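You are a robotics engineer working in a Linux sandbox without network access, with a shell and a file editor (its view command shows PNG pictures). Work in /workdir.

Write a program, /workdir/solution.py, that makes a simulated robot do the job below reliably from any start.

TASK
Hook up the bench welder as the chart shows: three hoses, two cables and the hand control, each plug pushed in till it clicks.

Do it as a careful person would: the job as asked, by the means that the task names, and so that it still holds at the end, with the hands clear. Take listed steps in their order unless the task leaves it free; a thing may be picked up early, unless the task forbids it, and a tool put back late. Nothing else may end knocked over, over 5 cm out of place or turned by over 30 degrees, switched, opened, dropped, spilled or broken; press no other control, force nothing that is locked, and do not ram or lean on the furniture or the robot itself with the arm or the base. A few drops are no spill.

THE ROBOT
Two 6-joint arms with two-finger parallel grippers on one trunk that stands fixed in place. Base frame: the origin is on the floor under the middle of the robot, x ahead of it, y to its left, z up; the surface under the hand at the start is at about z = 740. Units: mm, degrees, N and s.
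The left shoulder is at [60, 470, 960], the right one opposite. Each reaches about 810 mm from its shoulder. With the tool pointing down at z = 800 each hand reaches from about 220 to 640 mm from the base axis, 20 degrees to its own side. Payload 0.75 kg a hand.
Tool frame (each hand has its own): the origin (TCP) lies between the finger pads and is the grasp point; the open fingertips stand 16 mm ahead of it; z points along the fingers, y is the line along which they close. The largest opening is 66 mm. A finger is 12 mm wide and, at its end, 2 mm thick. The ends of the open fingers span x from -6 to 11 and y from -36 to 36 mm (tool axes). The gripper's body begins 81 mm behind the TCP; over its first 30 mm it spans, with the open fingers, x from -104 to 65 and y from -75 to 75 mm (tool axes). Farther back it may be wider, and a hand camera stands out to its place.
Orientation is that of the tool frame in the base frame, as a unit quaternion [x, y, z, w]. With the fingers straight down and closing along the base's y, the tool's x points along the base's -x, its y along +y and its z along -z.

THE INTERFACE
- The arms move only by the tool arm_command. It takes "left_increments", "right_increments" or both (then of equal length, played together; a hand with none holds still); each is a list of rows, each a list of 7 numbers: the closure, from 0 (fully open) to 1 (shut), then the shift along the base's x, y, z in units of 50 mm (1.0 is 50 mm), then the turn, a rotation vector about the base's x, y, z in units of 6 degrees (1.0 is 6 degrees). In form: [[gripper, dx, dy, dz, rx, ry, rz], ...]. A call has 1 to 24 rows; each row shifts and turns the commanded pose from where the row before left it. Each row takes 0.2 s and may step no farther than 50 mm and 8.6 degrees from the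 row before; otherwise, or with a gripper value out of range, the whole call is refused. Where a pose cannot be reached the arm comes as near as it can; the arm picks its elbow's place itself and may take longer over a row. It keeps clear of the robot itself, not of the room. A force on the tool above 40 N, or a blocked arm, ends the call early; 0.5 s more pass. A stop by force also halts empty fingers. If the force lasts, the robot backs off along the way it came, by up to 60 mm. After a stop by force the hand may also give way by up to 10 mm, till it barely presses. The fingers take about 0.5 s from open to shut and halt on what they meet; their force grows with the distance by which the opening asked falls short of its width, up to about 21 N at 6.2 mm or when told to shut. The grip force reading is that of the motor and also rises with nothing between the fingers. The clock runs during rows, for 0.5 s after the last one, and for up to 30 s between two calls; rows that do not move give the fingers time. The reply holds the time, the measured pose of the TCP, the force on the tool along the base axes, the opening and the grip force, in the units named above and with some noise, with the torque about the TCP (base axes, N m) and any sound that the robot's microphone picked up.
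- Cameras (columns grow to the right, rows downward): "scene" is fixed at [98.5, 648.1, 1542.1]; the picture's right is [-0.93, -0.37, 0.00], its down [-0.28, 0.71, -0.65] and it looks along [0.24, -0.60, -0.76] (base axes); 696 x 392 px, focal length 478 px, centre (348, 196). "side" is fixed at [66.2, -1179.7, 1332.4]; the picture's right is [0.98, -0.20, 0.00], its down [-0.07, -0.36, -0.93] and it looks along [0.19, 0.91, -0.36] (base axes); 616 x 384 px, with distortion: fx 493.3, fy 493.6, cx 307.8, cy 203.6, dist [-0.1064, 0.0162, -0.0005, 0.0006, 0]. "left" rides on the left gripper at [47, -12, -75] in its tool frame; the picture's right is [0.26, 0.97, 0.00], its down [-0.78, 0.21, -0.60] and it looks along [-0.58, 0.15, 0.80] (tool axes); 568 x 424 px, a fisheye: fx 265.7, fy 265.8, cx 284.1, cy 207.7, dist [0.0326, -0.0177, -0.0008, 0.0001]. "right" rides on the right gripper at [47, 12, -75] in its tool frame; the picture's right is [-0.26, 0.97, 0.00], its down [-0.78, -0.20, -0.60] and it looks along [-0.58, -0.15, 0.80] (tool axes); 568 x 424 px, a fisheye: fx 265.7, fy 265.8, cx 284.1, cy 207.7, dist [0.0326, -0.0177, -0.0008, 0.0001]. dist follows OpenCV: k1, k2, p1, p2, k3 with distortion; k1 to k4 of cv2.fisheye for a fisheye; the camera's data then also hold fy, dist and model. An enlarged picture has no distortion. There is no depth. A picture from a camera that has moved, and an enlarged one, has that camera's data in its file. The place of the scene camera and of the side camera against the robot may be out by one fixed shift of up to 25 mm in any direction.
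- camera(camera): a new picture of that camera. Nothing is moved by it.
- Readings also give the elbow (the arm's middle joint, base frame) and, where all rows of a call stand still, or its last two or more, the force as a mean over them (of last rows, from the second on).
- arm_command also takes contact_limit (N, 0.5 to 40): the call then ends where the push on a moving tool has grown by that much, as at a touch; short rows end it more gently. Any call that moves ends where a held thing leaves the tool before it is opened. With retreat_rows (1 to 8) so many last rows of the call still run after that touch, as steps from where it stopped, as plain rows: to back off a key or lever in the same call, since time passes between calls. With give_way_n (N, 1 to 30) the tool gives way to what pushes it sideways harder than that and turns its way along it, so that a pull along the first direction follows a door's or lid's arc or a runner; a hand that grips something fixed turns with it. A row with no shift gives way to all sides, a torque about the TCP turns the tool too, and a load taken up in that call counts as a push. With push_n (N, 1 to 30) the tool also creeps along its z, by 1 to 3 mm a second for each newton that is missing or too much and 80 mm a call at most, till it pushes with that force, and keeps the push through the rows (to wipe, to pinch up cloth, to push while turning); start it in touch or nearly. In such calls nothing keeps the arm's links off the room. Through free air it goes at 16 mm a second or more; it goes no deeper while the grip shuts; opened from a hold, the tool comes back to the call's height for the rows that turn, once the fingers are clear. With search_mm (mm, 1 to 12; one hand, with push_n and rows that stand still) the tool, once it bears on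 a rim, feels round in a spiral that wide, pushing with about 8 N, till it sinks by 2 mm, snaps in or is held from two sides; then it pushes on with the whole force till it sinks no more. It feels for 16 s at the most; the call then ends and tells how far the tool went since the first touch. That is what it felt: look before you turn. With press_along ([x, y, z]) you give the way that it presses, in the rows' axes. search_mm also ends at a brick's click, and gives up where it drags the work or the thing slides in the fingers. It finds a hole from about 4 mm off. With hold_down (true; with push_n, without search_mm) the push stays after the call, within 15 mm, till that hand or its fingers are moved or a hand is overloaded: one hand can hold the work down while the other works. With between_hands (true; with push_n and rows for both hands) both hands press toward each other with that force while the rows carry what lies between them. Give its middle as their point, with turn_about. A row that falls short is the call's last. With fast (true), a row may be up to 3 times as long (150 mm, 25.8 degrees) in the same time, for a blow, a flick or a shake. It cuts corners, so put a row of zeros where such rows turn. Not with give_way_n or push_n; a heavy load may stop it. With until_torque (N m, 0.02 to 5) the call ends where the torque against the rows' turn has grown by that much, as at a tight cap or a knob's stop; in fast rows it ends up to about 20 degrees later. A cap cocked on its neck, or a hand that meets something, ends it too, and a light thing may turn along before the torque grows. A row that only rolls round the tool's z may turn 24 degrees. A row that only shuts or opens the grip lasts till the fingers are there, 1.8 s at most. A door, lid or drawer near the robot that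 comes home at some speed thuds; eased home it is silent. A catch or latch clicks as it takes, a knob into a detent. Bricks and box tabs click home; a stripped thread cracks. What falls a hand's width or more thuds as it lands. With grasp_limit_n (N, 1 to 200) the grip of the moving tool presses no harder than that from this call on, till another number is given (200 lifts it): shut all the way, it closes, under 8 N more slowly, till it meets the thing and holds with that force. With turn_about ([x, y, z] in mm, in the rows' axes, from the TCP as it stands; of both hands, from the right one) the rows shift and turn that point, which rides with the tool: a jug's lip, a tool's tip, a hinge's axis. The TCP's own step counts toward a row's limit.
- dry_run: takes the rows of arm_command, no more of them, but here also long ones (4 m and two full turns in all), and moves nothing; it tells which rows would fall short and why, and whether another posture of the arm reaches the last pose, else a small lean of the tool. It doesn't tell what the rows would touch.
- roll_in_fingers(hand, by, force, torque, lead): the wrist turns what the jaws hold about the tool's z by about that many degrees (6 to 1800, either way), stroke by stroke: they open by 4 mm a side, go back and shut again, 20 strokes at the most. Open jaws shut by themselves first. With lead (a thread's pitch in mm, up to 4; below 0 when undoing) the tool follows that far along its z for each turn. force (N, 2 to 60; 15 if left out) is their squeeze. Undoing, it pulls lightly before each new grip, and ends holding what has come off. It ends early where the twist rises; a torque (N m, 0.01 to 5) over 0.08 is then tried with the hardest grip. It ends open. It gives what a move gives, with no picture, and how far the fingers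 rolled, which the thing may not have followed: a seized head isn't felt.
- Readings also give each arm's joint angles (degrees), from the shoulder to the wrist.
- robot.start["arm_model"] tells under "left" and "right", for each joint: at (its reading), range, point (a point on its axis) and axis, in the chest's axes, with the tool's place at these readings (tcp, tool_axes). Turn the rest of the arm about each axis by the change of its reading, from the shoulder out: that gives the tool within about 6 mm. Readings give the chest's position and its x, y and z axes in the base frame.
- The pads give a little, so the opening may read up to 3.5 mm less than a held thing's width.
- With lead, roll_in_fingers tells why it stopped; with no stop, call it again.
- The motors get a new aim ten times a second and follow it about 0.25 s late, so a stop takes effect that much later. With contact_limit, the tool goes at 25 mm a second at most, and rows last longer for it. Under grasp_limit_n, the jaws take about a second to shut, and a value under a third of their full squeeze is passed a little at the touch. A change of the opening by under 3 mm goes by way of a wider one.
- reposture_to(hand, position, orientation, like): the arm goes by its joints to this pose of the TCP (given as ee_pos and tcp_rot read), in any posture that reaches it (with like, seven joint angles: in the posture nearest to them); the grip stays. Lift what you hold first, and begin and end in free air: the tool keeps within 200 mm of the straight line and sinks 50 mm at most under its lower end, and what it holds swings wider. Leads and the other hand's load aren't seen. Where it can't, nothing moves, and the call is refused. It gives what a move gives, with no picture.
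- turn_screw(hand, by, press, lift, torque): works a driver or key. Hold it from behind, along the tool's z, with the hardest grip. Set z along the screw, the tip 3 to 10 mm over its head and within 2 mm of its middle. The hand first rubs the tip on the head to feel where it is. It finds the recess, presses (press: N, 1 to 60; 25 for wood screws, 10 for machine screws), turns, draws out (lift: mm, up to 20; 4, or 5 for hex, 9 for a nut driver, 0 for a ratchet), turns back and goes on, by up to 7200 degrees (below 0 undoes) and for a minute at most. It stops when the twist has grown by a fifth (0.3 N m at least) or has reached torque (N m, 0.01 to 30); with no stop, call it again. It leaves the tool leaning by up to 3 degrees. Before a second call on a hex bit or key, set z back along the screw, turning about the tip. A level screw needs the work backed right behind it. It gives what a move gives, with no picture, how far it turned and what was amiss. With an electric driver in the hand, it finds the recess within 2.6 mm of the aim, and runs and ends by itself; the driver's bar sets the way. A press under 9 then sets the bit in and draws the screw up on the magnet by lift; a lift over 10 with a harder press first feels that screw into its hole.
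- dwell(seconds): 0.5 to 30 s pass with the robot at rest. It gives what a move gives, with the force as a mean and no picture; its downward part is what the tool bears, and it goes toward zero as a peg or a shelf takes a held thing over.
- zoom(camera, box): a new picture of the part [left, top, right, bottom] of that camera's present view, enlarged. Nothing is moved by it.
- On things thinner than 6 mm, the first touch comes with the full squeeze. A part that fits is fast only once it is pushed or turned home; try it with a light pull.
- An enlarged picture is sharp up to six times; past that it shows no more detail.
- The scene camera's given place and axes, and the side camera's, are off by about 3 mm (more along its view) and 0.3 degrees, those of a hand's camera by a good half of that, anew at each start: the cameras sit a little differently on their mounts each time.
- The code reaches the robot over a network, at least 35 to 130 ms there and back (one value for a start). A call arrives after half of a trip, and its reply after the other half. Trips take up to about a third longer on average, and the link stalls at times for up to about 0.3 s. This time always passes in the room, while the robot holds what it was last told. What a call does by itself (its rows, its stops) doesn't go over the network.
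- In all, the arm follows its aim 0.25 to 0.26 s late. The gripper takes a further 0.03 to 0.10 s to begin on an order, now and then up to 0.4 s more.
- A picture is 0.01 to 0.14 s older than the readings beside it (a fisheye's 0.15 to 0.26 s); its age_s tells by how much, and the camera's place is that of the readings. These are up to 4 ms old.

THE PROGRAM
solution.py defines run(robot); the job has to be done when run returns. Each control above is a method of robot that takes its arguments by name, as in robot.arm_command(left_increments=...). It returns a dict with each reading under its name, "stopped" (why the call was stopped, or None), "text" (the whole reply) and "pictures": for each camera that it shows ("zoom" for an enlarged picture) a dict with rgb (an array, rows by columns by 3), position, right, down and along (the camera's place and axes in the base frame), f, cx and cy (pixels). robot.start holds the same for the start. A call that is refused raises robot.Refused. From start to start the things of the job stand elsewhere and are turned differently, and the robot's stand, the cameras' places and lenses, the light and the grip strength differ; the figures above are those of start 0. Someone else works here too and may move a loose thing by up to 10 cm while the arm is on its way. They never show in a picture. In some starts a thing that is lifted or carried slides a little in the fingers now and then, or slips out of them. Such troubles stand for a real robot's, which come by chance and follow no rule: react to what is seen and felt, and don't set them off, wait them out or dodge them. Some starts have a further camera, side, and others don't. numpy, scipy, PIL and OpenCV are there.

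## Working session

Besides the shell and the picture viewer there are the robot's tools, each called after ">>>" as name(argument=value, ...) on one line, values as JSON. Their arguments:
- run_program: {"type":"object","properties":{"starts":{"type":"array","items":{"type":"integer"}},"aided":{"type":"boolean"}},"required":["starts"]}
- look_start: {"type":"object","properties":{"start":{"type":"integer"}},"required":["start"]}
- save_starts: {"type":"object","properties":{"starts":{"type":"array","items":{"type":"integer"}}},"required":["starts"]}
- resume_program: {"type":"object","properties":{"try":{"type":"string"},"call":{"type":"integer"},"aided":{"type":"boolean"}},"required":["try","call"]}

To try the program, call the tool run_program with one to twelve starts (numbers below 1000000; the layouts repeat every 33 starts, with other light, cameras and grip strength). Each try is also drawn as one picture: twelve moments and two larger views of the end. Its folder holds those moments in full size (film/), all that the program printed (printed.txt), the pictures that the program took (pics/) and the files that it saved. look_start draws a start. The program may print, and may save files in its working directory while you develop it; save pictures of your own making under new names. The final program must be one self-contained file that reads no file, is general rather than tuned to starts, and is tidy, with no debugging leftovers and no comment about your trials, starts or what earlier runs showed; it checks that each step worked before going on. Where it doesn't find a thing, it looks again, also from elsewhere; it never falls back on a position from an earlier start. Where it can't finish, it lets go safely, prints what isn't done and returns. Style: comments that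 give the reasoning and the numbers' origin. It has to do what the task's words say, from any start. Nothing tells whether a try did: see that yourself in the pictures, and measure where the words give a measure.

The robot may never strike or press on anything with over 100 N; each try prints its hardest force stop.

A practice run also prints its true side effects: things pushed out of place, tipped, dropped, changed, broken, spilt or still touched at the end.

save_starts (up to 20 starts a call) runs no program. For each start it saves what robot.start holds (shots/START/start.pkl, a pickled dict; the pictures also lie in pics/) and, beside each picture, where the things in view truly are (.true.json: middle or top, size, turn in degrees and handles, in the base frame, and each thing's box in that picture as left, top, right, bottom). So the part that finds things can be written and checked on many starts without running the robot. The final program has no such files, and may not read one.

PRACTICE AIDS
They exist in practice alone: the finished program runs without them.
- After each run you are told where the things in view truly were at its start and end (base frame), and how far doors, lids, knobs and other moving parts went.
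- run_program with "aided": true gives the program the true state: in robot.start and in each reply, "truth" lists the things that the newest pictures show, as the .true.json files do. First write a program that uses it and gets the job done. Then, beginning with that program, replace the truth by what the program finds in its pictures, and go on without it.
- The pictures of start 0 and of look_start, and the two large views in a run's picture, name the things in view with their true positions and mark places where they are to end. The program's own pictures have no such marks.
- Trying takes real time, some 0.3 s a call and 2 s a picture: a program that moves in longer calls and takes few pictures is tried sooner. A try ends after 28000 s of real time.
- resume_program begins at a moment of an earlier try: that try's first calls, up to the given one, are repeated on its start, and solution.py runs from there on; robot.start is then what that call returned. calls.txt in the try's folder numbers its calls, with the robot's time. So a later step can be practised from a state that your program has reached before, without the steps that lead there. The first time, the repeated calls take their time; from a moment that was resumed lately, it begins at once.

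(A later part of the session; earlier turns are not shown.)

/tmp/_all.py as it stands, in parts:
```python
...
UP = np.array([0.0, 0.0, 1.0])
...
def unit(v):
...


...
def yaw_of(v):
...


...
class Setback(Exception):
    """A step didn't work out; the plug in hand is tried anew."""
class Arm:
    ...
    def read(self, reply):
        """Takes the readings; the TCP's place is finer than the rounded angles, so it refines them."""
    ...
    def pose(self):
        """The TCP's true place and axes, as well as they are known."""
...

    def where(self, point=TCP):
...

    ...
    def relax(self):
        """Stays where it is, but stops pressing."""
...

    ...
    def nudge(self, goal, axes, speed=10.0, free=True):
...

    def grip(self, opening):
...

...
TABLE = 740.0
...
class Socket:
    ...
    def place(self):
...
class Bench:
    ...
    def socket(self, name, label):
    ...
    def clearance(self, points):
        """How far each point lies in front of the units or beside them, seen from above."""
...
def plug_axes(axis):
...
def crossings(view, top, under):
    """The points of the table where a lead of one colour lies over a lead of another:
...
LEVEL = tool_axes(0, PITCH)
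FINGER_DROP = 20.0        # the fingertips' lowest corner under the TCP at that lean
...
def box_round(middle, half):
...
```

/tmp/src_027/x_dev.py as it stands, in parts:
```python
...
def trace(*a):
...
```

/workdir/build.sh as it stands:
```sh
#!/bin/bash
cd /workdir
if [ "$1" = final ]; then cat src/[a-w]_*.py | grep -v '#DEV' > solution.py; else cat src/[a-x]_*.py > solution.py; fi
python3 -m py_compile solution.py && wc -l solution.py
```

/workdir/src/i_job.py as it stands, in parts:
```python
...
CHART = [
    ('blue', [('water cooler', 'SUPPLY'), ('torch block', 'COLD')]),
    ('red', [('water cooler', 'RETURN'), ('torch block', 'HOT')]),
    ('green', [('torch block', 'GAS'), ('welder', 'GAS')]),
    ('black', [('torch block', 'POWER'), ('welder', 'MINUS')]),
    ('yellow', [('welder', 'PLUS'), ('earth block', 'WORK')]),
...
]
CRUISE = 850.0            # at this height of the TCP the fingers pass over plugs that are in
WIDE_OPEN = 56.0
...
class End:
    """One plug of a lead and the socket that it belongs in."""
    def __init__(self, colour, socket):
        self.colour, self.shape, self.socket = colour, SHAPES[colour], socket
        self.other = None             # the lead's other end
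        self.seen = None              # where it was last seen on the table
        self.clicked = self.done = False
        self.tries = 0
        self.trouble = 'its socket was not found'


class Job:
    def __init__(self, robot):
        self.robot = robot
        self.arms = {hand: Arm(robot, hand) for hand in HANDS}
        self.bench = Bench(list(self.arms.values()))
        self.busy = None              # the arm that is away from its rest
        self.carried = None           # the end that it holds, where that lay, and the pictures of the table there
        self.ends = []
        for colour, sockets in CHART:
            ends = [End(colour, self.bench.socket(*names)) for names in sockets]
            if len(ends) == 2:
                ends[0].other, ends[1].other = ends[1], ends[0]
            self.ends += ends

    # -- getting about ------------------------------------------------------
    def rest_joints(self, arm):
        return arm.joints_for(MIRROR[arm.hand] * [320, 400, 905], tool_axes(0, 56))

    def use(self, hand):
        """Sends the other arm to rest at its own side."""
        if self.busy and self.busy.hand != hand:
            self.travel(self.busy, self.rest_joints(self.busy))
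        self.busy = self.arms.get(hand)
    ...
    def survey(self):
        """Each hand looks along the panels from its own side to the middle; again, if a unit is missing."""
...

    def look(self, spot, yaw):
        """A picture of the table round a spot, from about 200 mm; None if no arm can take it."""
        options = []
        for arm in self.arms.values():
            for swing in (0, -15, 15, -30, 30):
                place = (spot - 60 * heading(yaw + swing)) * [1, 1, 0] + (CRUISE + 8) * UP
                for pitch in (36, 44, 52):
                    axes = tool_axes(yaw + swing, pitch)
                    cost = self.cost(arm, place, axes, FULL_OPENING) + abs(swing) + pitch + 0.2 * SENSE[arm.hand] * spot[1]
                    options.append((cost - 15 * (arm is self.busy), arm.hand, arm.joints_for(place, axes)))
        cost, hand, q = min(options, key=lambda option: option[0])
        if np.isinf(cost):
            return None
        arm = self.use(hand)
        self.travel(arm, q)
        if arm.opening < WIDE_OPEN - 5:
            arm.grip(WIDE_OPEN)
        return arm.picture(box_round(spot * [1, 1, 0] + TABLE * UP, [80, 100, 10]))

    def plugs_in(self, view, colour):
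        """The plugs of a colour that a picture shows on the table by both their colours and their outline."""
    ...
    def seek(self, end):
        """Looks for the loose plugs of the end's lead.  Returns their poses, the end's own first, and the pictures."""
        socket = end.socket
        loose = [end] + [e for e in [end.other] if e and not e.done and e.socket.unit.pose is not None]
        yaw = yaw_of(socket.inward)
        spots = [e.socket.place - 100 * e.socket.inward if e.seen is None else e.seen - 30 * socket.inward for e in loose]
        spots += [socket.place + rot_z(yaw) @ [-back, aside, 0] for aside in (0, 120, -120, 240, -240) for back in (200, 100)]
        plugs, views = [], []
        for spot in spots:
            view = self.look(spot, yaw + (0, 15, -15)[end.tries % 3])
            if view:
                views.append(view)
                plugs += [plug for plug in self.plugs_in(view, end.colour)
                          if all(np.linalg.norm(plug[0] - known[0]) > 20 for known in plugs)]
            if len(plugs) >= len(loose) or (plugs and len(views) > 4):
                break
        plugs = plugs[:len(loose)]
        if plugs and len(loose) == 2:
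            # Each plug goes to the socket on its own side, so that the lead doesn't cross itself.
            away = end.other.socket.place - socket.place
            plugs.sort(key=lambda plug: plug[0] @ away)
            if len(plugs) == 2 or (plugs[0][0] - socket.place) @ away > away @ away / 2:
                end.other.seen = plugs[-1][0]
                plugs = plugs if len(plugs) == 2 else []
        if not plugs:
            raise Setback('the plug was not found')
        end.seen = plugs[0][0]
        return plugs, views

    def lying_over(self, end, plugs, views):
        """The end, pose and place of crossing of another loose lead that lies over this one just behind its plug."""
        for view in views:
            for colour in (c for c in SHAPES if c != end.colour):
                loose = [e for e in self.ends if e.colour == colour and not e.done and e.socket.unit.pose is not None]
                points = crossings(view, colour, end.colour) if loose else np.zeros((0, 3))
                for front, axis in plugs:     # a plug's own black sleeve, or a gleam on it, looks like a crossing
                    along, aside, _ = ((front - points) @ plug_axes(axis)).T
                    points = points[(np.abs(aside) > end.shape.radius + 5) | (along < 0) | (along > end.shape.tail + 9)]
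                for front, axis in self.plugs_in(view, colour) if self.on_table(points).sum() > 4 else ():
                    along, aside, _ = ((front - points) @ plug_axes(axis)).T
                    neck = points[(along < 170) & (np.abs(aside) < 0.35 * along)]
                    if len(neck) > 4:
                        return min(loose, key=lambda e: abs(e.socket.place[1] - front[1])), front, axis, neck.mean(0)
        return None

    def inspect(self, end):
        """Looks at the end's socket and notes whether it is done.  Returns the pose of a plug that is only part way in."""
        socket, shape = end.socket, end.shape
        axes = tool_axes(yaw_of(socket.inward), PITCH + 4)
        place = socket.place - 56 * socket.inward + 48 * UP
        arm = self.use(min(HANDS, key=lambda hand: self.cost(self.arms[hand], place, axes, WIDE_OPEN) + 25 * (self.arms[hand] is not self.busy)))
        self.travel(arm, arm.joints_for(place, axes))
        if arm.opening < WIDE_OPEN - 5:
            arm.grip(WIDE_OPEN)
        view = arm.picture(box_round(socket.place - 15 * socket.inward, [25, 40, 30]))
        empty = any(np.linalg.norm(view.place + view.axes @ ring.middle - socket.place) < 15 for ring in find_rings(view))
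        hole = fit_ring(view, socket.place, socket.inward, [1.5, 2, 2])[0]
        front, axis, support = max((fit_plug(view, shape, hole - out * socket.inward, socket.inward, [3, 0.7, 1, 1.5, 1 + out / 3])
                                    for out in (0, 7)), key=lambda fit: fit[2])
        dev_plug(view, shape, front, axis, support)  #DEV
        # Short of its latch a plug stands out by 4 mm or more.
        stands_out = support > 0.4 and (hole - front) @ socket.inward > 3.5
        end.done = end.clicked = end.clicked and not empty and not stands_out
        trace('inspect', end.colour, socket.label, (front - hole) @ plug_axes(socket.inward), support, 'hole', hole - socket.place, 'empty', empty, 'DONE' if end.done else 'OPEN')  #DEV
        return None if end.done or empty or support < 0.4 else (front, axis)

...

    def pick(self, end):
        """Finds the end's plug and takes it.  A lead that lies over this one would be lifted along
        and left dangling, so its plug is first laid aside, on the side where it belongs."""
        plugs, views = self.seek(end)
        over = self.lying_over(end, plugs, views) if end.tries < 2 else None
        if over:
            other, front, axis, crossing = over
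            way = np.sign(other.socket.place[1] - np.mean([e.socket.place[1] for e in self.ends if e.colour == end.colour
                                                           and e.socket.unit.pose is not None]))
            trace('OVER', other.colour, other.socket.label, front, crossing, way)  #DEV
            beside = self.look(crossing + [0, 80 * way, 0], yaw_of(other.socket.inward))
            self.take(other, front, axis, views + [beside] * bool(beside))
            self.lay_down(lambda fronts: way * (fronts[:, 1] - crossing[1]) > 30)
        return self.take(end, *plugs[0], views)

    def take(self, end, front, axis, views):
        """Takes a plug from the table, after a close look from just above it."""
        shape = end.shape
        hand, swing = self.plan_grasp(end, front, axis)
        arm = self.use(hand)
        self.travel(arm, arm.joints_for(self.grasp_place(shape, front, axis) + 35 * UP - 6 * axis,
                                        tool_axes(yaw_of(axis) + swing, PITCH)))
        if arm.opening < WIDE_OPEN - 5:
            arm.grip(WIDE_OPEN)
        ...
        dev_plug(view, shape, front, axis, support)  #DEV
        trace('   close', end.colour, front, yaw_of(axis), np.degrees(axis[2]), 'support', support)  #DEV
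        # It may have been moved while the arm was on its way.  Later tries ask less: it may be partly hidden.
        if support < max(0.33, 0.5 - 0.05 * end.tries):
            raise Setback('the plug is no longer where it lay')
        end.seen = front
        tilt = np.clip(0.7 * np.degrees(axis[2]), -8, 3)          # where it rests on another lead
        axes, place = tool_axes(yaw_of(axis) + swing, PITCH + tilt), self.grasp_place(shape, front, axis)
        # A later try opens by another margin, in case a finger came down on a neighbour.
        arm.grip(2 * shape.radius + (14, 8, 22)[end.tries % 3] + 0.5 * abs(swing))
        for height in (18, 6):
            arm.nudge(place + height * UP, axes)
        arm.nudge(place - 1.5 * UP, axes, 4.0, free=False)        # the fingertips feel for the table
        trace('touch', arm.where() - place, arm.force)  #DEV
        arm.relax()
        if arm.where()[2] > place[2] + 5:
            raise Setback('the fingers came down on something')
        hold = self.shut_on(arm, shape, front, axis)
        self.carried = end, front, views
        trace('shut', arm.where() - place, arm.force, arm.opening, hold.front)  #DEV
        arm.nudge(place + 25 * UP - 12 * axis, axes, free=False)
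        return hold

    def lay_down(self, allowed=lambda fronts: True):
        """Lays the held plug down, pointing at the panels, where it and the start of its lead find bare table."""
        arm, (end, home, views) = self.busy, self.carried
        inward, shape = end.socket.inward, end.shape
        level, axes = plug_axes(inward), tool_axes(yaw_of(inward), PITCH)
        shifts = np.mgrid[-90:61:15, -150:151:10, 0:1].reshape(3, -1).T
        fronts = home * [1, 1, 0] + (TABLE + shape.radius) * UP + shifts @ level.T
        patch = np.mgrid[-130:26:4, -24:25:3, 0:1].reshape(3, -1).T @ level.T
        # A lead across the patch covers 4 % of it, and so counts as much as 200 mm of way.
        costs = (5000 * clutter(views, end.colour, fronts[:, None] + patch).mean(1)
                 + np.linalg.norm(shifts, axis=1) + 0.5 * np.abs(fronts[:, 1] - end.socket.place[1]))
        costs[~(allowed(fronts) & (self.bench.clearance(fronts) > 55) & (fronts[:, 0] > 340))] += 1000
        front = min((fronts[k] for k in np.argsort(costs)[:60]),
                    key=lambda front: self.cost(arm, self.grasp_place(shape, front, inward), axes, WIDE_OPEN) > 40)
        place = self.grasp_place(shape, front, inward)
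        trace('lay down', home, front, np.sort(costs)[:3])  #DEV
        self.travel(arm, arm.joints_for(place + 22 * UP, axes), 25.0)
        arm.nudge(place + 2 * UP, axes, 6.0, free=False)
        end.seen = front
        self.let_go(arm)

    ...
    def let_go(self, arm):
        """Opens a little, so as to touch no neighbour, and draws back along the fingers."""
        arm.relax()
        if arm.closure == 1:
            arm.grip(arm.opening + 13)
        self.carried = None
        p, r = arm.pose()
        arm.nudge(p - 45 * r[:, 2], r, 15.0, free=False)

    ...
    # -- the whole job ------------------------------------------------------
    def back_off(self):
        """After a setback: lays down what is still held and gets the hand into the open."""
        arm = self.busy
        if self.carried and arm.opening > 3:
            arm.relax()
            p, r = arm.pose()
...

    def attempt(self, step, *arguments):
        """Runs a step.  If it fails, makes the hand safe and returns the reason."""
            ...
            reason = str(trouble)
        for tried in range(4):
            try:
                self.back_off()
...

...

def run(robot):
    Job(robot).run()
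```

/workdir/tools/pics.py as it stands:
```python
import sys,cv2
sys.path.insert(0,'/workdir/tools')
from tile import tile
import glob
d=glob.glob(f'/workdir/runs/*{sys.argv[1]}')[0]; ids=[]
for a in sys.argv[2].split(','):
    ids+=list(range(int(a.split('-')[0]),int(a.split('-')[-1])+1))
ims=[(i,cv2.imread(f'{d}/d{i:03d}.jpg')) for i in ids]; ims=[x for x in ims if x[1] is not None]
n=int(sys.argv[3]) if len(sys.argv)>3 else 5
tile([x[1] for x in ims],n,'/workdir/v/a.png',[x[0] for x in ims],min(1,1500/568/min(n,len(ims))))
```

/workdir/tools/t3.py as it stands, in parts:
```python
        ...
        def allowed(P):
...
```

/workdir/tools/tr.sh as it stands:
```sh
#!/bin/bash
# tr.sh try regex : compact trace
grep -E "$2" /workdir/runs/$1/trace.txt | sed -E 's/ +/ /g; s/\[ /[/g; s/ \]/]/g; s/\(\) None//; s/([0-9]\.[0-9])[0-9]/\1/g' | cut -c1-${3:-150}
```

View /workdir/v/a.png

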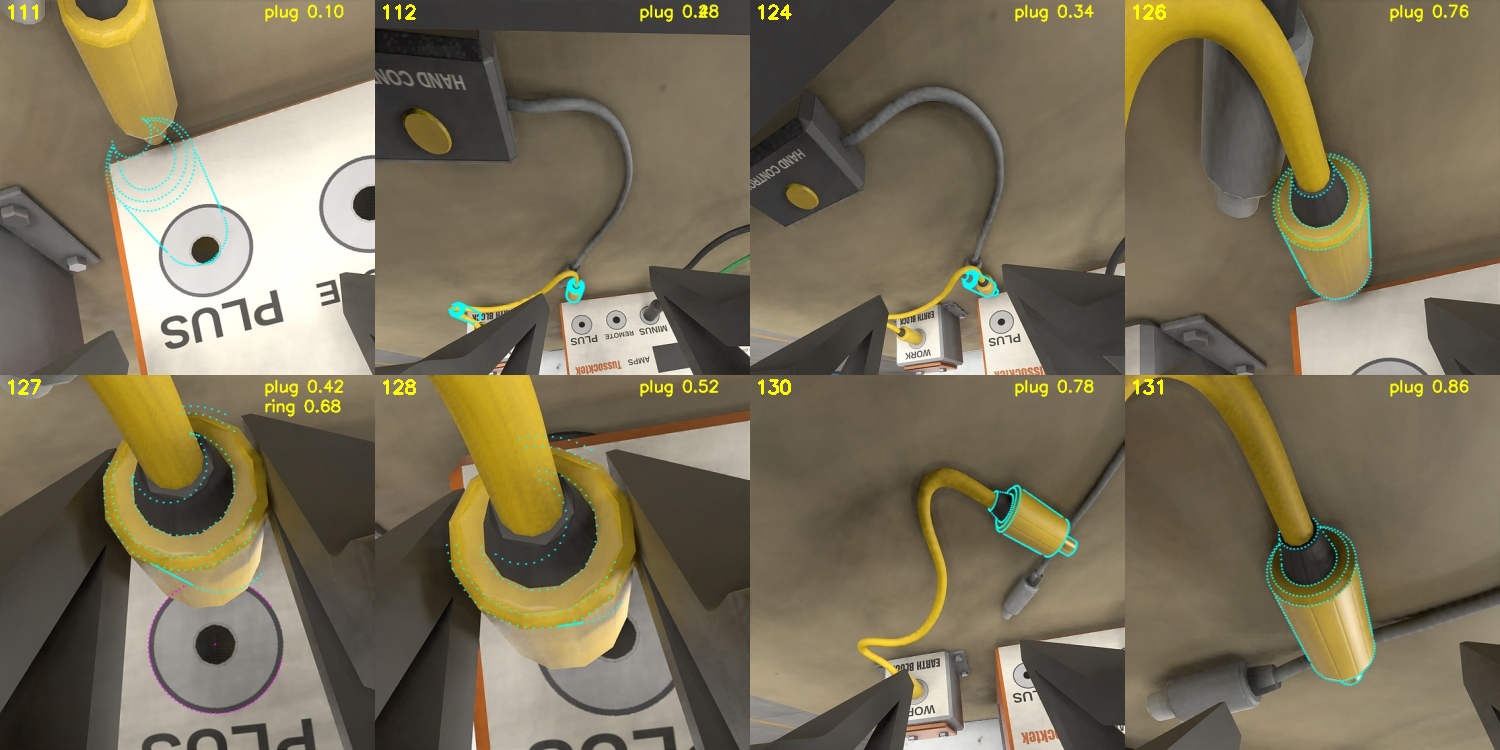

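```bash
cd /workdir && python3 - <<'E'
J='src/i_job.py'; s=open(J).read()
def rep(old,new):
    global s
    assert s.count(old)==1,(s.count(old),old); s=s.replace(old,new)
def between(a,b,new):
    global s
    i=s.index(a); j=s.index(b,i); s=s[:i]+new+s[j:]
rep('''CRUISE = 850.0 ''','''# The short leads, whose loops stand out stiffly once both plugs are in, and the long lead beside each.
NEIGHBOUR = {'blue': 'red', 'green': 'black', 'yellow': 'grey'}
CRUISE = 850.0 ''')
rep('''        self.other = None             # the lead's other end
''','')
rep('''        self.trouble = 'its socket was not found\'''','''        self.trouble = 'a socket of this lead was not found\'''')
between('''        self.ends = []
''','''    # -- getting about''','''        self.leads = {colour: [End(colour, self.bench.socket(*names)) for names in sockets] for colour, sockets in CHART}

    def loose(self, colour):
        return [end for end in self.leads.get(colour, []) if not end.done]

''')
rep('''    def look(self, spot, yaw):
        """A picture of the table round a spot, from about 200 mm; None if no arm can take it."""
        options = []
''','''    def under_loop(self, colour, points):
        """Which points lie under a short lead's loop, or within a finger's reach of it, once the lead is hooked up."""
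        left, right = ((points - end.socket.place) @ plug_axes(end.socket.inward) for end in self.leads[colour])
        return (left[..., 1] < 28) & (right[..., 1] > -28) & (np.maximum(left[..., 0], right[..., 0]) > -125)

    def look(self, spot, yaw):
        """A picture of the table round a spot, from about 200 mm; None if no arm can take it."""
        spot = np.array([max(spot[0], 335), spot[1], TABLE])       # from farther back the robot's stand is in the way
        options = []
''')
rep("box_round(spot * [1, 1, 0] + TABLE * UP, [80, 100, 10])","box_round(spot, [80, 100, 10])")
rep("loose = [end] + [e for e in [end.other] if e and not e.done and e.socket.unit.pose is not None]","loose = [end] + [other for other in self.loose(end.colour) if other is not end]")
rep("away = end.other.socket.place - socket.place","away = loose[1].socket.place - socket.place")
rep("end.other.seen = plugs[-1][0]","loose[1].seen = plugs[-1][0]")
between('    def lying_over(','    def inspect(','''    def in_the_way(self, end, plugs, views):
        """The pose of a plug that must be laid aside before a short lead is hooked up, and the picture that shows it.

        If its lead lies over this one, it would be lifted along and left dangling.  If it lies where the loop
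        will be, the fingers would later be caught in that.  While this lead lies on it, it has to wait."""
        colour = NEIGHBOUR.get(end.colour)
        for view in views if self.loose(colour) else ():
            over, under = crossings(view, colour, end.colour), crossings(view, end.colour, colour)
            for front, axis in plugs:         # a plug's own black sleeve, or a gleam on it, looks like a crossing
                back, aside, _ = ((front - over) @ plug_axes(axis)).T
                over = over[(np.abs(aside) > end.shape.radius + 5) | (back < 0) | (back > end.shape.tail + 9)]
            for front, axis in self.plugs_in(view, colour):
                # Crossings count within a cone round the first 180 mm of the lead.
                on_top, covered = (np.sum((back < 180) & (np.abs(aside) < 8 + 0.3 * back)) > 4 for points in (over, under)
                                   for back, aside, _ in [((front - points) @ plug_axes(axis)).T])
                trace('   neighbour', front, 'on top', on_top, 'covered', covered, 'shadow', self.under_loop(end.colour, front))  #DEV
                if not covered and (on_top or self.under_loop(end.colour, front)):
                    return front, axis
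        return None

''')
rep('''and the picture that shows it.''','''if there is one.''')
between('    def pick(','    def take(','''    def pick(self, end):
        """Finds the end's plug and takes it, after laying aside a neighbour that is in the way."""
        plugs, views = self.seek(end)
        obstacle = self.in_the_way(end, plugs, views) if end.tries < 2 else None
        if obstacle:
            other = min(self.loose(NEIGHBOUR[end.colour]), key=lambda e: abs(e.socket.place[1] - obstacle[0][1]))
            # It goes to its own socket's side, beyond this lead's plugs.
            way = np.sign(other.socket.place[1] - end.socket.place[1])
            edge = way * max(way * (front - back * axis)[1] for front, axis in plugs for back in (0, 60))
            trace('OVER', other.colour, other.socket.label, obstacle[0], edge, way)  #DEV
            spot = np.array([obstacle[0][0] - 40, way * max(way * edge + 50, way * other.socket.place[1])])
            beside = self.look(spot, yaw_of(other.socket.inward))
            self.take(other, *obstacle, views + [beside] if beside else views)
            self.lay_down(lambda fronts: way * (fronts[:, 1] - edge) > 32)
        hold = self.take(end, *plugs[0], views)
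        # The pads must reach down past the plug's middle, or the push would tip it.
        if hold.front[2] < end.shape.radius - FINGER_DROP - 5.5:
            raise Setback('the fingers came down on something')
        return hold

''')
rep('''        # A later try opens by another margin, in case a finger came down on a neighbour.
''','''        # A later try opens by another margin or grips farther back, in case a finger came down on a neighbour.
        place -= (0, 0, 0, 7)[end.tries % 4] * axis
''')
rep("if arm.where()[2] > place[2] + 5:","if arm.where()[2] > place[2] + shape.radius:")
rep('''        costs[~(allowed(fronts) & (self.bench.clearance(fronts) > 55) & (fronts[:, 0] > 340))] += 1000
''','''        costs += 400 * sum(self.under_loop(c, fronts) for c in NEIGHBOUR if c in self.leads and c != end.colour)
        costs += 1000 * ~(allowed(fronts) & (self.bench.clearance(fronts) > 55) & (fronts[:, 0] > 340))
''')
rep('''        if arm.closure == 1:
            arm.grip(arm.opening + 13)
''','''        arm.grip(arm.opening + 13)
''')
between('    def back_off(','    def attempt(','''    def back_off(self, tried):
        """After a setback: lays down what is still held and gets the hand into the open.
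        If the hand was held back on the way, it next goes straight down, and after that just lets go."""
        arm = self.busy
        if self.carried and arm.opening > 3 and tried < 2:
            arm.relax()
            p, r = arm.pose()
            if not tried:
                arm.nudge(p - 30 * (r @ LEVEL.T)[:, 0], r, 6.0, free=False)       # the pin comes out of its hole
                return self.lay_down()
            arm.nudge(np.r_[p[:2], TABLE + FINGER_DROP + 3], r, 6.0, free=False)
        if arm:
            self.let_go(arm)

''')
between('''        for tried in range(4):
            try:''','''def run(robot)''','''        for tried in range(5):
            try:
                self.back_off(tried)
                break
            except troubles as trouble:  #DEV
                trace('SETBACK in recovery', trouble)  #DEV
            except troubles:
                continue
        return reason

    def run(self):
        every_end = [end for lead in self.leads.values() for end in lead]
        self.survey()
        self.leads = {colour: lead for colour, lead in self.leads.items()
                      if all(end.socket.unit.pose is not None for end in lead)}
        ends = [end for end in every_end if end.colour in self.leads]
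        # Work on one plug can clear the way for another, or loosen it.  So the two ends of a lead take turns,
        # and there are several rounds, each ending with a look at all the plugs.
        for tries in (4, 7, 10):
            for colour in self.leads:
                while any(end.tries < tries for end in self.loose(colour)):
                    end = min(self.loose(colour), key=lambda end: end.tries)
                    end.trouble = self.attempt(self.connect, end) or 'the plug does not stay in'
                    end.tries += 1
            for end in sorted(ends, key=lambda end: end.socket.place[1]):
                self.attempt(self.inspect, end)
            if all(end.done for end in ends):
                break
        self.attempt(self.use, None)
        for end in every_end:
            if not end.done:
                print(f'Not done: the {end.colour} plug is not in {end.socket}: {end.trouble}.')
        if all(end.done for end in every_end):
            print('All eleven plugs have clicked and are still in.')


''')
open(J,'w').write(s)
E
./build.sh; python3 -c "import solution"; grep -n "\.other\|self.ends" src/i_job.py; grep -h "shut" runs/028_start*/trace.txt | sed -E 's/ +/ /g' | awk '{print $(NF-3),$NF}' | sort | tr '\n' ';' | cut -c1-1200
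```

```text
1514 solution.py
16.30 -9.28];16.30 -9.47];16.50 -9.41];16.50 -9.76];16.60 -9.82];19.32 ];19.36 ];20.30 -9.01];20.40 -7.43];20.50 -2.95];20.50 -7.59];20.50 -9.28];20.60 -1.96];20.60 -8.09];20.60 -9.23];20.70 -8.49];20.80 -9.85];20.90 -8.07];20.90 -8.61];22.39 ];[ -10.02];[ -10.07];[ -10.17];[ -10.32];[ -10.37];[ -10.46];[ -10.48];[ -10.78];[ -10.85];[ -10.86];[ -10.98];[ -11.03];[ -11.19];[ -11.27];[ -11.28];[ -11.31];[ -11.43];[ -11.52];[ -11.64];[ -11.94];[ -11.98];[ -12.06];[ -12.26];[ -12.26];[ -12.47];[ -12.51];[ -13.44];[ -13.68];[ -14.76];[ -19.85];[22.08 ];[22.73 ];[22.87 ];[23.32 ];[24.03 ];
```

```bash
cd /workdir && grep -B3 -A6 -e '-19.85' runs/028_start*/trace.txt | sed -E 's/ +/ /g; s/runs.028_//' | cut -c1-150; python3 - <<'E'
import re,glob,numpy as np
R=[]
for f in glob.glob('/workdir/runs/02[78]_start*/trace.txt'):
    col=None
    for l in open(f):
        m=re.search(r'===== (\w+)',l)
        if m: col=m.group(1)
        if ' fits ' in l:
            v=[float(x) for x in re.findall(r'-?\d+\.?\d*',l.split('fits')[1])]
            a,b=v[:7],v[7:]; c=b if b[6]>a[6]+.06 else a
            R.append((col,c[0],c[2],c[5],c[6]))
for col in ('blue','red','green','black','yellow','grey'):
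    a=np.array([r[1:] for r in R if r[0]==col]); print(col,len(a),[np.percentile(a[:,k],[0,10,50,90,100]).round(1 if k<3 else 2).tolist() for k in range(4)])
E
```

```text
start24/trace.txt-c350 p76 plan 0.00 left 0
start24/trace.txt-c352 p77 close black [440.53 -27.95 748.89] -27.06 -20.42 support 0.64
start24/trace.txt-c356 p77 touch [ 1.21 -2.35 4.55] [-4.2 6.7 8.7]
start24/trace.txt:c358 p77 shut [ 1.13 -3.25 4.95] [ 4.86 -8.46 -0.26] 20.70 [ 22.14 0. -19.85]
start24/trace.txt-c361 p78 fits [ 24.88 2.18 -22.45] [ 55.22 2.39 -15.11] 0.49 [ 23.89 1.27 -25.29] [ 54.04 1.08 -19.01] 0.49
start24/trace.txt-c361 p78 SETBACK the plug lies badly in the fingers
start24/trace.txt-c363 p78 lay down [440.53 -27.95 748.89] [410.58 42.07 750.82] [102.38 106.66 109.43]
start24/trace.txt-c368 p78 ===== black POWER try 3 [466.25 94.51 795. ]
start24/trace.txt-c371 p79 inspect black POWER [-11.65 0.7 -1.52] 0.16 hole [-0.93 0.04 -0.39] empty True OPEN
start24/trace.txt-c373 p80 plug black [419.24 42.45 748.55] -6.94 0.63 score 1.39 support 0.62
blue 33 [[19.3, 19.6, 20.8, 22.2, 22.8], [-12.6, -12.3, -10.9, -9.7, -9.5], [-0.4, -0.1, 0.4, 1.8, 2.8], [0.67, 0.72, 0.76, 0.81, 0.82]]
red 34 [[17.4, 18.6, 21.5, 22.6, 22.8], [-14.6, -13.1, -11.2, -9.9, -9.2], [-2.9, -0.3, 0.2, 1.0, 1.3], [0.69, 0.72, 0.76, 0.8, 0.83]]
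green 32 [[17.7, 18.1, 21.0, 22.7, 24.7], [-14.4, -13.0, -11.4, -10.3, -9.9], [-1.0, -0.5, 0.2, 0.7, 1.2], [0.64, 0.71, 0.75, 0.82, 0.83]]
black 32 [[13.2, 21.3, 22.5, 24.5, 24.9], [-22.4, -9.6, -8.5, -7.3, -7.0], [-15.1, -0.3, 0.1, 0.6, 0.8], [0.49, 0.63, 0.68, 0.73, 0.75]]
yellow 42 [[20.0, 22.4, 23.5, 41.1, 41.2], [-11.8, -10.9, -8.1, -3.4, -3.3], [-11.6, -0.5, 0.5, 7.0, 7.1], [0.42, 0.58, 0.67, 0.73, 0.77]]
grey 18 [[18.0, 18.2, 20.7, 22.2, 22.4], [-11.2, -11.0, -10.2, -9.7, -9.2], [-1.8, -0.6, 0.1, 1.4, 1.9], [0.49, 0.53, 0.65, 0.7, 0.7]]
```

>>> run_program(starts=[24,20,22,26,6])

```text
start 24: the program ran to its end; ended at 830 s after 494 calls; force stops 0; side effects: none; picture: runs/029_start24/film.png
truly, at the start (base frame, mm): blue hose middle [247.0, 230.0, 749.0]; blue plug middle [307.0, 304.0, 748.0], turned -79.0 degrees; blue plug middle [338.0, 213.0, 749.0], turned -58.0 degrees; red hose middle [263.0, 297.0, 744.0]; red plug middle [347.0, 450.0, 748.0], turned -73.0 degrees; red plug middle [408.0, 205.0, 748.0], turned -75.0 degrees; green hose middle [280.0, 88.0, 744.0]; green plug middle [368.0, 128.0, 747.0], turned -101.0 degrees; green plug middle [344.0, 18.0, 747.0], turned -102.0 degrees; black cable middle [288.0, -50.0, 746.0]; black plug middle [400.0, 78.0, 751.0], turned -81.0 degrees; black plug middle [410.0, -148.0, 751.0], turned -80.0 degrees; yellow cable middle [252.0, -315.0, 745.0]; yellow plug middle [310.0, -238.0, 751.0], turned -92.0 degrees; yellow plug middle [306.0, -376.0, 751.0], turned -91.0 degrees; grey lead middle [290.0, -214.0, 745.0]
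truly, at the end (base frame, mm): blue hose middle [387.0, 276.0, 788.0]; blue plug middle [479.0, 342.0, 795.0], turned -76.0 degrees; blue plug middle [456.0, 215.0, 794.0], turned -89.0 degrees; red hose middle [343.0, 271.0, 770.0]; red plug middle [463.0, 402.0, 795.0], turned -76.0 degrees; red plug middle [457.0, 155.0, 795.0], turned -90.0 degrees; green hose middle [381.0, -21.0, 790.0]; green plug middle [458.0, 35.0, 795.0], turned -90.0 degrees; green plug middle [459.0, -78.0, 795.0], turned -90.0 degrees; black cable middle [337.0, -21.0, 778.0]; black plug middle [453.0, 95.0, 795.0], turned -90.0 degrees; black plug middle [453.0, -136.0, 795.0], turned -90.0 degrees; yellow cable middle [397.0, -330.0, 789.0]; yellow plug middle [452.0, -252.0, 795.0], turned -91.0 degrees; yellow plug middle [453.0, -390.0, 795.0], turned -90.0 degrees; grey lead middle [335.0, -221.0, 768.0]
All eleven plugs have clicked and are still in.

start 20: the program ran to its end; ended at 602 s after 391 calls; force stops 0; side effects: none; picture: runs/029_start20/film.png
truly, at the start (base frame, mm): blue hose middle [371.0, 443.0, 744.0]; blue plug middle [451.0, 508.0, 748.0], turned -90.0 degrees; blue plug middle [450.0, 378.0, 748.0], turned -90.0 degrees; red hose middle [333.0, 420.0, 744.0]; red plug middle [441.0, 554.0, 748.0], turned -86.0 degrees; red plug middle [460.0, 303.0, 748.0], turned -86.0 degrees; green hose middle [376.0, 50.0, 750.0]; green plug middle [425.0, 135.0, 747.0], turned -68.0 degrees; green plug middle [467.0, 31.0, 747.0], turned -68.0 degrees; black cable middle [274.0, 149.0, 745.0]; black plug middle [402.0, 253.0, 751.0], turned -95.0 degrees; black plug middle [381.0, 23.0, 751.0], turned -95.0 degrees; yellow cable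 middle [289.0, -165.0, 746.0]; yellow plug middle [353.0, -90.0, 751.0], turned -96.0 degrees; yellow plug middle [339.0, -227.0, 751.0], turned -95.0 degrees; grey lead middle [316.0, -73.0, 745.0]
truly, at the end (base frame, mm): blue hose middle [425.0, 420.0, 791.0]; blue plug middle [508.0, 483.0, 795.0], turned -82.0 degrees; blue plug middle [506.0, 365.0, 795.0], turned -90.0 degrees; red hose middle [385.0, 418.0, 770.0]; red plug middle [499.0, 544.0, 795.0], turned -82.0 degrees; red plug middle [507.0, 305.0, 795.0], turned -90.0 degrees; green hose middle [431.0, 124.0, 796.0]; green plug middle [509.0, 185.0, 795.0], turned -90.0 degrees; green plug middle [509.0, 73.0, 795.0], turned -89.0 degrees; black cable middle [388.0, 129.0, 778.0]; black plug middle [503.0, 245.0, 795.0], turned -90.0 degrees; black plug middle [505.0, 15.0, 795.0], turned -89.0 degrees; yellow cable middle [449.0, -181.0, 789.0]; yellow plug middle [508.0, -100.0, 795.0], turned -89.0 degrees; yellow plug middle [503.0, -240.0, 795.0], turned -89.0 degrees; grey lead middle [388.0, -76.0, 768.0]
All eleven plugs have clicked and are still in.

start 22: the program ran to its end; ended at 1620 s after 863 calls; force stops 1, the hardest at 40 N; side effects: none; picture: runs/029_start22/film.png
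truly, at the start (base frame, mm): blue hose middle [311.0, 319.0, 748.0]; blue plug middle [378.0, 394.0, 748.0], turned -81.0 degrees; blue plug middle [402.0, 279.0, 749.0], turned -74.0 degrees; red hose middle [325.0, 331.0, 746.0]; red plug middle [425.0, 463.0, 748.0], turned -90.0 degrees; red plug middle [459.0, 214.0, 748.0], turned -85.0 degrees; green hose middle [371.0, -19.0, 744.0]; green plug middle [431.0, 55.0, 747.0], turned -75.0 degrees; green plug middle [460.0, -54.0, 747.0], turned -75.0 degrees; black cable middle [259.0, 80.0, 744.0]; black plug middle [407.0, 152.0, 751.0], turned -108.0 degrees; black plug middle [334.0, -67.0, 751.0], turned -108.0 degrees; yellow cable middle [315.0, -331.0, 745.0]; yellow plug middle [348.0, -229.0, 751.0], turned -58.0 degrees; yellow plug middle [421.0, -346.0, 751.0], turned -58.0 degrees; grey lead middle [326.0, -138.0, 745.0]
truly, at the end (base frame, mm): blue hose middle [420.0, 317.0, 777.0]; blue plug middle [483.0, 388.0, 795.0], turned -90.0 degrees; blue plug middle [507.0, 265.0, 794.0], turned -89.0 degrees; red hose middle [399.0, 388.0, 784.0]; red plug middle [432.0, 479.0, 789.0], turned -140.0 degrees; red plug middle [483.0, 449.0, 794.0], turned 91.0 degrees; green hose middle [435.0, 31.0, 790.0]; green plug middle [508.0, 85.0, 795.0], turned -90.0 degrees; green plug middle [518.0, -22.0, 795.0], turned -92.0 degrees; black cable middle [389.0, 34.0, 778.0]; black plug middle [503.0, 145.0, 795.0], turned -90.0 degrees; black plug middle [511.0, -80.0, 795.0], turned -92.0 degrees; yellow cable middle [423.0, -265.0, 789.0]; yellow plug middle [505.0, -196.0, 795.0], turned -93.0 degrees; yellow plug middle [503.0, -340.0, 795.0], turned -90.0 degrees; grey lead middle [386.0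, -157.0, 768.0]
Not done: the red plug is not in the torch block's HOT socket: the plug was not found.

start 26: the program ran to its end; ended at 686 s after 418 calls; force stops 0; side effects: none; picture: runs/029_start26/film.png
truly, at the start (base frame, mm): blue hose middle [378.0, 390.0, 744.0]; blue plug middle [427.0, 480.0, 748.0], turned -68.0 degrees; blue plug middle [477.0, 360.0, 748.0], turned -68.0 degrees; red hose middle [319.0, 485.0, 744.0]; red plug middle [479.0, 550.0, 748.0], turned -115.0 degrees; red plug middle [373.0, 321.0, 748.0], turned -115.0 degrees; green hose middle [364.0, 166.0, 744.0]; green plug middle [452.0, 204.0, 747.0], turned -102.0 degrees; green plug middle [428.0, 94.0, 747.0], turned -102.0 degrees; black cable middle [352.0, 126.0, 744.0]; black plug middle [463.0, 247.0, 751.0], turned -87.0 degrees; black plug middle [476.0, 16.0, 751.0], turned -87.0 degrees; yellow cable middle [346.0, -151.0, 745.0]; yellow plug middle [407.0, -65.0, 751.0], turned -88.0 degrees; yellow plug middle [411.0, -203.0, 751.0], turned -88.0 degrees; grey lead middle [380.0, -56.0, 745.0]
truly, at the end (base frame, mm): blue hose middle [467.0, 420.0, 790.0]; blue plug middle [538.0, 484.0, 795.0], turned -87.0 degrees; blue plug middle [557.0, 365.0, 795.0], turned -90.0 degrees; red hose middle [429.0, 421.0, 772.0]; red plug middle [535.0, 546.0, 795.0], turned -87.0 degrees; red plug middle [558.0, 305.0, 795.0], turned -90.0 degrees; green hose middle [484.0, 127.0, 791.0]; green plug middle [558.0, 185.0, 795.0], turned -90.0 degrees; green plug middle [564.0, 71.0, 795.0], turned -89.0 degrees; black cable middle [441.0, 128.0, 778.0]; black plug middle [554.0, 245.0, 795.0], turned -90.0 degrees; black plug middle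 [560.0, 13.0, 795.0], turned -89.0 degrees; yellow cable middle [492.0, -188.0, 790.0]; yellow plug middle [561.0, -103.0, 795.0], turned -90.0 degrees; yellow plug middle [553.0, -241.0, 795.0], turned -89.0 degrees; grey lead middle [440.0, -71.0, 768.0]
All eleven plugs have clicked and are still in.

start 6: the program ran to its end; ended at 654 s after 414 calls; force stops 0; side effects: none; picture: runs/029_start6/film.png
truly, at the start (base frame, mm): blue hose middle [281.0, 292.0, 744.0]; blue plug middle [338.0, 378.0, 748.0], turned -73.0 degrees; blue plug middle [377.0, 254.0, 748.0], turned -73.0 degrees; red hose middle [280.0, 326.0, 744.0]; red plug middle [386.0, 462.0, 748.0], turned -85.0 degrees; red plug middle [409.0, 211.0, 748.0], turned -85.0 degrees; green hose middle [338.0, 72.0, 744.0]; green plug middle [428.0, 104.0, 747.0], turned -106.0 degrees; green plug middle [397.0, -4.0, 747.0], turned -106.0 degrees; black cable middle [337.0, 55.0, 744.0]; black plug middle [457.0, 168.0, 751.0], turned -91.0 degrees; black plug middle [452.0, -63.0, 751.0], turned -91.0 degrees; yellow cable middle [300.0, -203.0, 747.0]; yellow plug middle [361.0, -112.0, 751.0], turned -88.0 degrees; yellow plug middle [366.0, -250.0, 751.0], turned -88.0 degrees; grey lead middle [329.0, -161.0, 745.0]
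truly, at the end (base frame, mm): blue hose middle [468.0, 322.0, 789.0]; blue plug middle [583.0, 371.0, 795.0], turned -72.0 degrees; blue plug middle [507.0, 264.0, 795.0], turned -89.0 degrees; red hose middle [417.0, 314.0, 768.0]; red plug middle [562.0, 429.0, 795.0], turned -70.0 degrees; red plug middle [507.0, 205.0, 795.0], turned -90.0 degrees; green hose middle [433.0, 30.0, 790.0]; green plug middle [509.0, 85.0, 795.0], turned -90.0 degrees; green plug middle [513.0, -31.0, 795.0], turned -96.0 degrees; black cable middle [386.0, 34.0, 778.0]; black plug middle [503.0, 145.0, 795.0], turned -90.0 degrees; black plug middle [502.0, -88.0, 795.0], turned -96.0 degrees; yellow cable middle [431.0, -287.0, 789.0]; yellow plug middle [489.0, -203.0, 795.0], turned -96.0 degrees; yellow plug middle [502.0, -340.0, 795.0], turned -90.0 degrees; grey lead middle [377.0, -166.0, 768.0]
All eleven plugs have clicked and are still in.
```

```bash
cd /workdir; for s in 24 20 26 6; do echo == $s; tools/tr.sh 029_start$s 'OVER|lay down|SETBACK|try [1-9]' 130 | head -14; done; echo == 22; tools/tr.sh 029_start22 '=====|OVER|lay down|SETBACK|EVENT|neighb|close|inspect' 130 | head -42
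```

```text
== 24
c156 p34 OVER black POWER [416.5 82.1 747.3] 139.1 1.0
c167 p36 lay down [413.3 80.9 748.8] [368.5 231.0 750.8] [892.2 904.2 906.6]
c202 p41 OVER black MINUS [363.6 -73.3 748.4] -76.9 -1.0
c214 p43 lay down [361.9 -74.8 749.2] [361.9 -114.8 750.8] [51.0 53.6 55.9]
c222 p44 SETBACK the plug is no longer where it lay
c225 p44 ===== green GAS try 1 [466.1 -78.7 795.]
c272 p54 SETBACK the plug is no longer where it lay
c310 p60 ===== black POWER try 1 [466.4 93.8 795.]
c317 p63 SETBACK the plug is no longer where it lay
c320 p63 ===== black POWER try 2 [466.4 93.8 795.]
c338 p68 SETBACK the plug lies badly in the fingers
c340 p68 lay down [346.5 227.3 768.2] [346.3 127.3 750.8] [145.9 149.4 149.6]
c345 p68 ===== black POWER try 3 [466.4 93.8 795.]
== 20
== 26
c295 p57 SETBACK the fingers do not hold the plug
c297 p57 lay down [418.1 -66.0 750.9] [433.6 -105.8 750.8] [68.0 68.1 70.9]
c333 p62 ===== yellow PLUS try 1 [571.0 -105.2 795.]
== 6
c137 p32 SETBACK the fingers came down on something
c139 p32 lay down [415.2 193.1 748.2] [414.8 223.1 747.8] [37.7 48.8 52.7]
c144 p32 ===== red HOT try 1 [512.8 207.7 795.]
== 22
c29 p11 ===== blue SUPPLY try 0 [489.2 389.8 795.]
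c32 p12 neighbour [433.7 465.9 745.8] on top False covered False shadow False
c34 p13 close blue [382.8 397.6 749.1] 10.2 -0.3 support 0.8
c54 p15 EVENT snap None
c61 p16 inspect blue SUPPLY [0.4 -0.0 -0.1] 0.8 hole [-0.7 -0.8 1.5] empty False DONE
c61 p16 ===== blue COLD try 0 [514.2 268.1 795.]
c65 p18 close blue [440.5 251.4 748.7] -13.0 -11.0 support 0.8
c83 p20 EVENT snap None
c90 p21 inspect blue COLD [-0.6 0.1 -0.5] 0.7 hole [-1.2 -1.4 2.1] empty False DONE
c90 p21 ===== red RETURN try 0 [488.1 451.8 795.]
c100 p26 SETBACK the plug was not found
c103 p26 ===== red HOT try 0 [514.9 208.1 795.]
c129 p32 close red [504.4 176.2 745.4] 3.5 0.8 support 0.0
c129 p32 SETBACK the plug is no longer where it lay
c134 p32 ===== red RETURN try 1 [488.1 451.8 795.]
c137 p33 inspect red RETURN [-9.9 -0.2 2.8] 0.1 hole [4.1 5.7 0.5] empty False OPEN
c187 p45 SETBACK the plug was not found
c192 p45 ===== red HOT try 1 [514.9 208.1 795.]
c196 p46 inspect red HOT [-8.9 -0.1 3.7] 0.2 hole [1.7 2.6 2.3] empty False OPEN
c242 p58 SETBACK the plug was not found
c245 p58 ===== red RETURN try 2 [488.1 451.8 795.]
c250 p59 inspect red RETURN [0. 0. 0.] 0.0 hole [0. 0. 0.] empty False OPEN
c266 p64 SETBACK the plug lies out of reach
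c269 p64 ===== red HOT try 2 [514.9 208.1 795.]
c272 p65 inspect red HOT [-7.8 -0.0 -3.5] 0.2 hole [-0.0 0.1 1.6] empty False OPEN
c292 p70 EVENT None stopped in row 13 (left hand): the force on the tool passed its limit at 40 N (the readings are from after the
c292 p70 SETBACK the arm was stopped
c295 p70 ===== red RETURN try 3 [488.1 451.8 795.]
c297 p71 inspect red RETURN [-5.6 0.1 -1.8] 0.1 hole [-0.7 -0.8 1.8] empty True OPEN
c310 p77 close red [457.0 329.6 749.4] 15.3 -0.4 support 0.5
c358 p84 EVENT snap None
c365 p85 inspect red RETURN [-1.1 -0.0 -0.3] 0.6 hole [-0.8 -0.9 1.6] empty False DONE
c365 p85 ===== red HOT try 3 [514.9 208.1 795.]
c367 p86 inspect red HOT [-11.4 -0.1 -0.1] 0.1 hole [-0.3 -1.0 1.8] empty True OPEN
c389 p97 SETBACK the plug was not found
c392 p97 ===== green GAS try 0 [516.2 88.1 795.]
c394 p98 neighbour [419.3 136.5 750.1] on top False covered False shadow False
c396 p99 close green [440.5 58.9 747.6] 15.1 -0.0 support 0.7
c415 p101 EVENT snap None
c422 p102 inspect green GAS [-0.2 -0.1 -0.0] 0.7 hole [-0.4 -1.3 1.5] empty False DONE
c422 p102 ===== green GAS try 0 [526.9 -19.1 795.]
c425 p103 neighbour [349.3 -72.8 746.2] on top False covered False shadow False
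```

View /workdir/runs/029_start22/film.png

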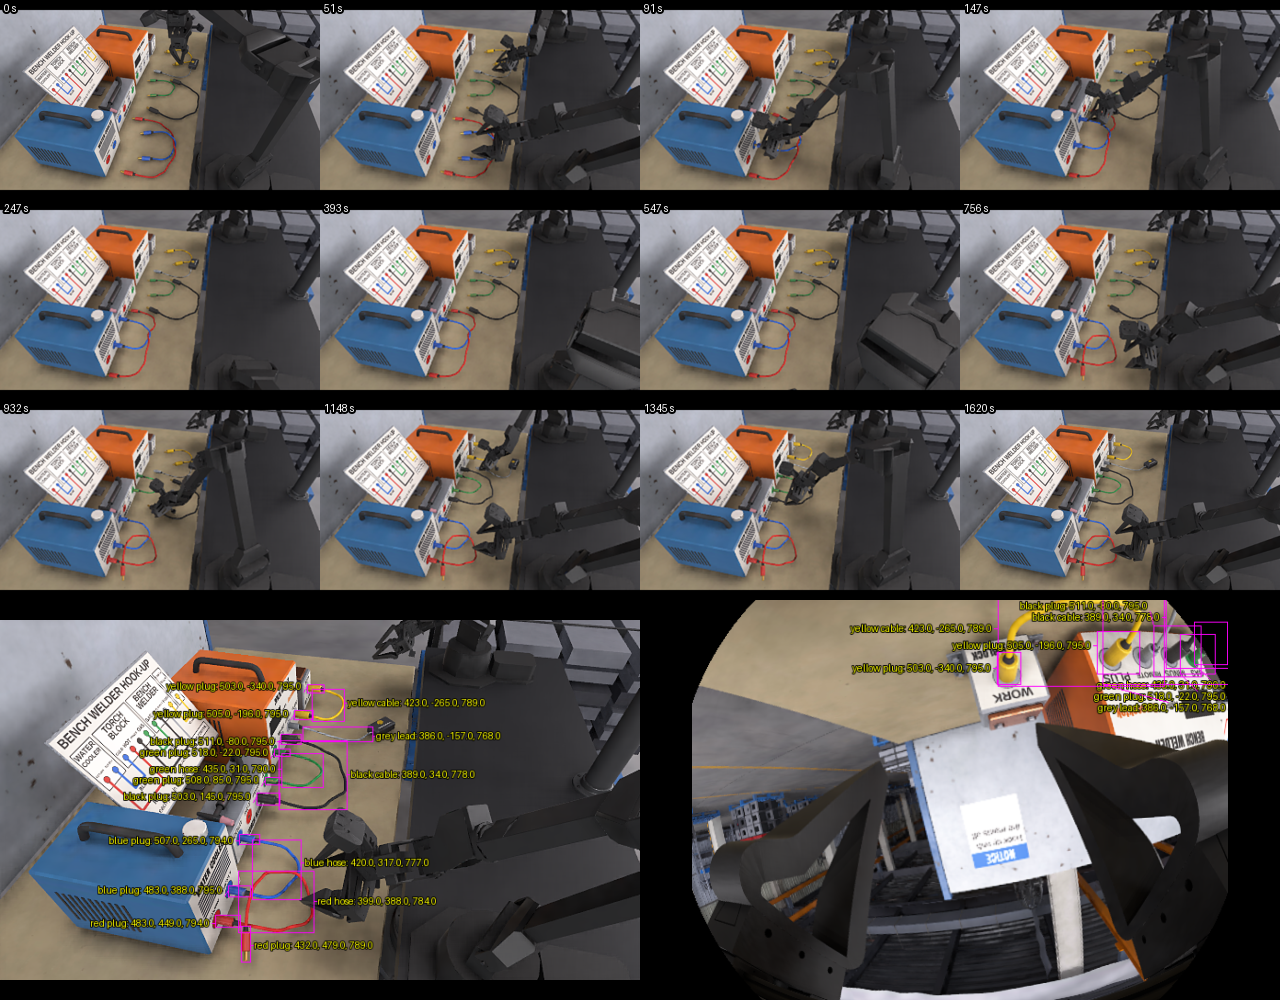

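```bash
cd /workdir && python3 tools/pics.py 029_start22 12,17,22,23,24,25,26,27,31,32,33,46 4; tools/tr.sh 029_start22 '^c(9[0-9]|1[0-3][0-9]) ' 130 | head -30
```

```text
c90 p21 inspect blue COLD [-0.6 0.1 -0.5] 0.7 hole [-1.2 -1.4 2.1] empty False DONE
c90 p21 ===== red RETURN try 0 [488.1 451.8 795.]
c94 p23 plug red [503.7 174.9 746.2] 2.6 0.8 score 1.4 support 0.7
c100 p26 SETBACK the plug was not found
c103 p26 ===== red HOT try 0 [514.9 208.1 795.]
c106 p27 plug red [504.4 176.2 745.4] 3.5 0.8 score 1.1 support 0.8
c122 p31 plan 0.0 left 0
c129 p32 close red [504.4 176.2 745.4] 3.5 0.8 support 0.0
c129 p32 SETBACK the plug is no longer where it lay
c134 p32 ===== red RETURN try 1 [488.1 451.8 795.]
c137 p33 inspect red RETURN [-9.9 -0.2 2.8] 0.1 hole [4.1 5.7 0.5] empty False OPEN
```

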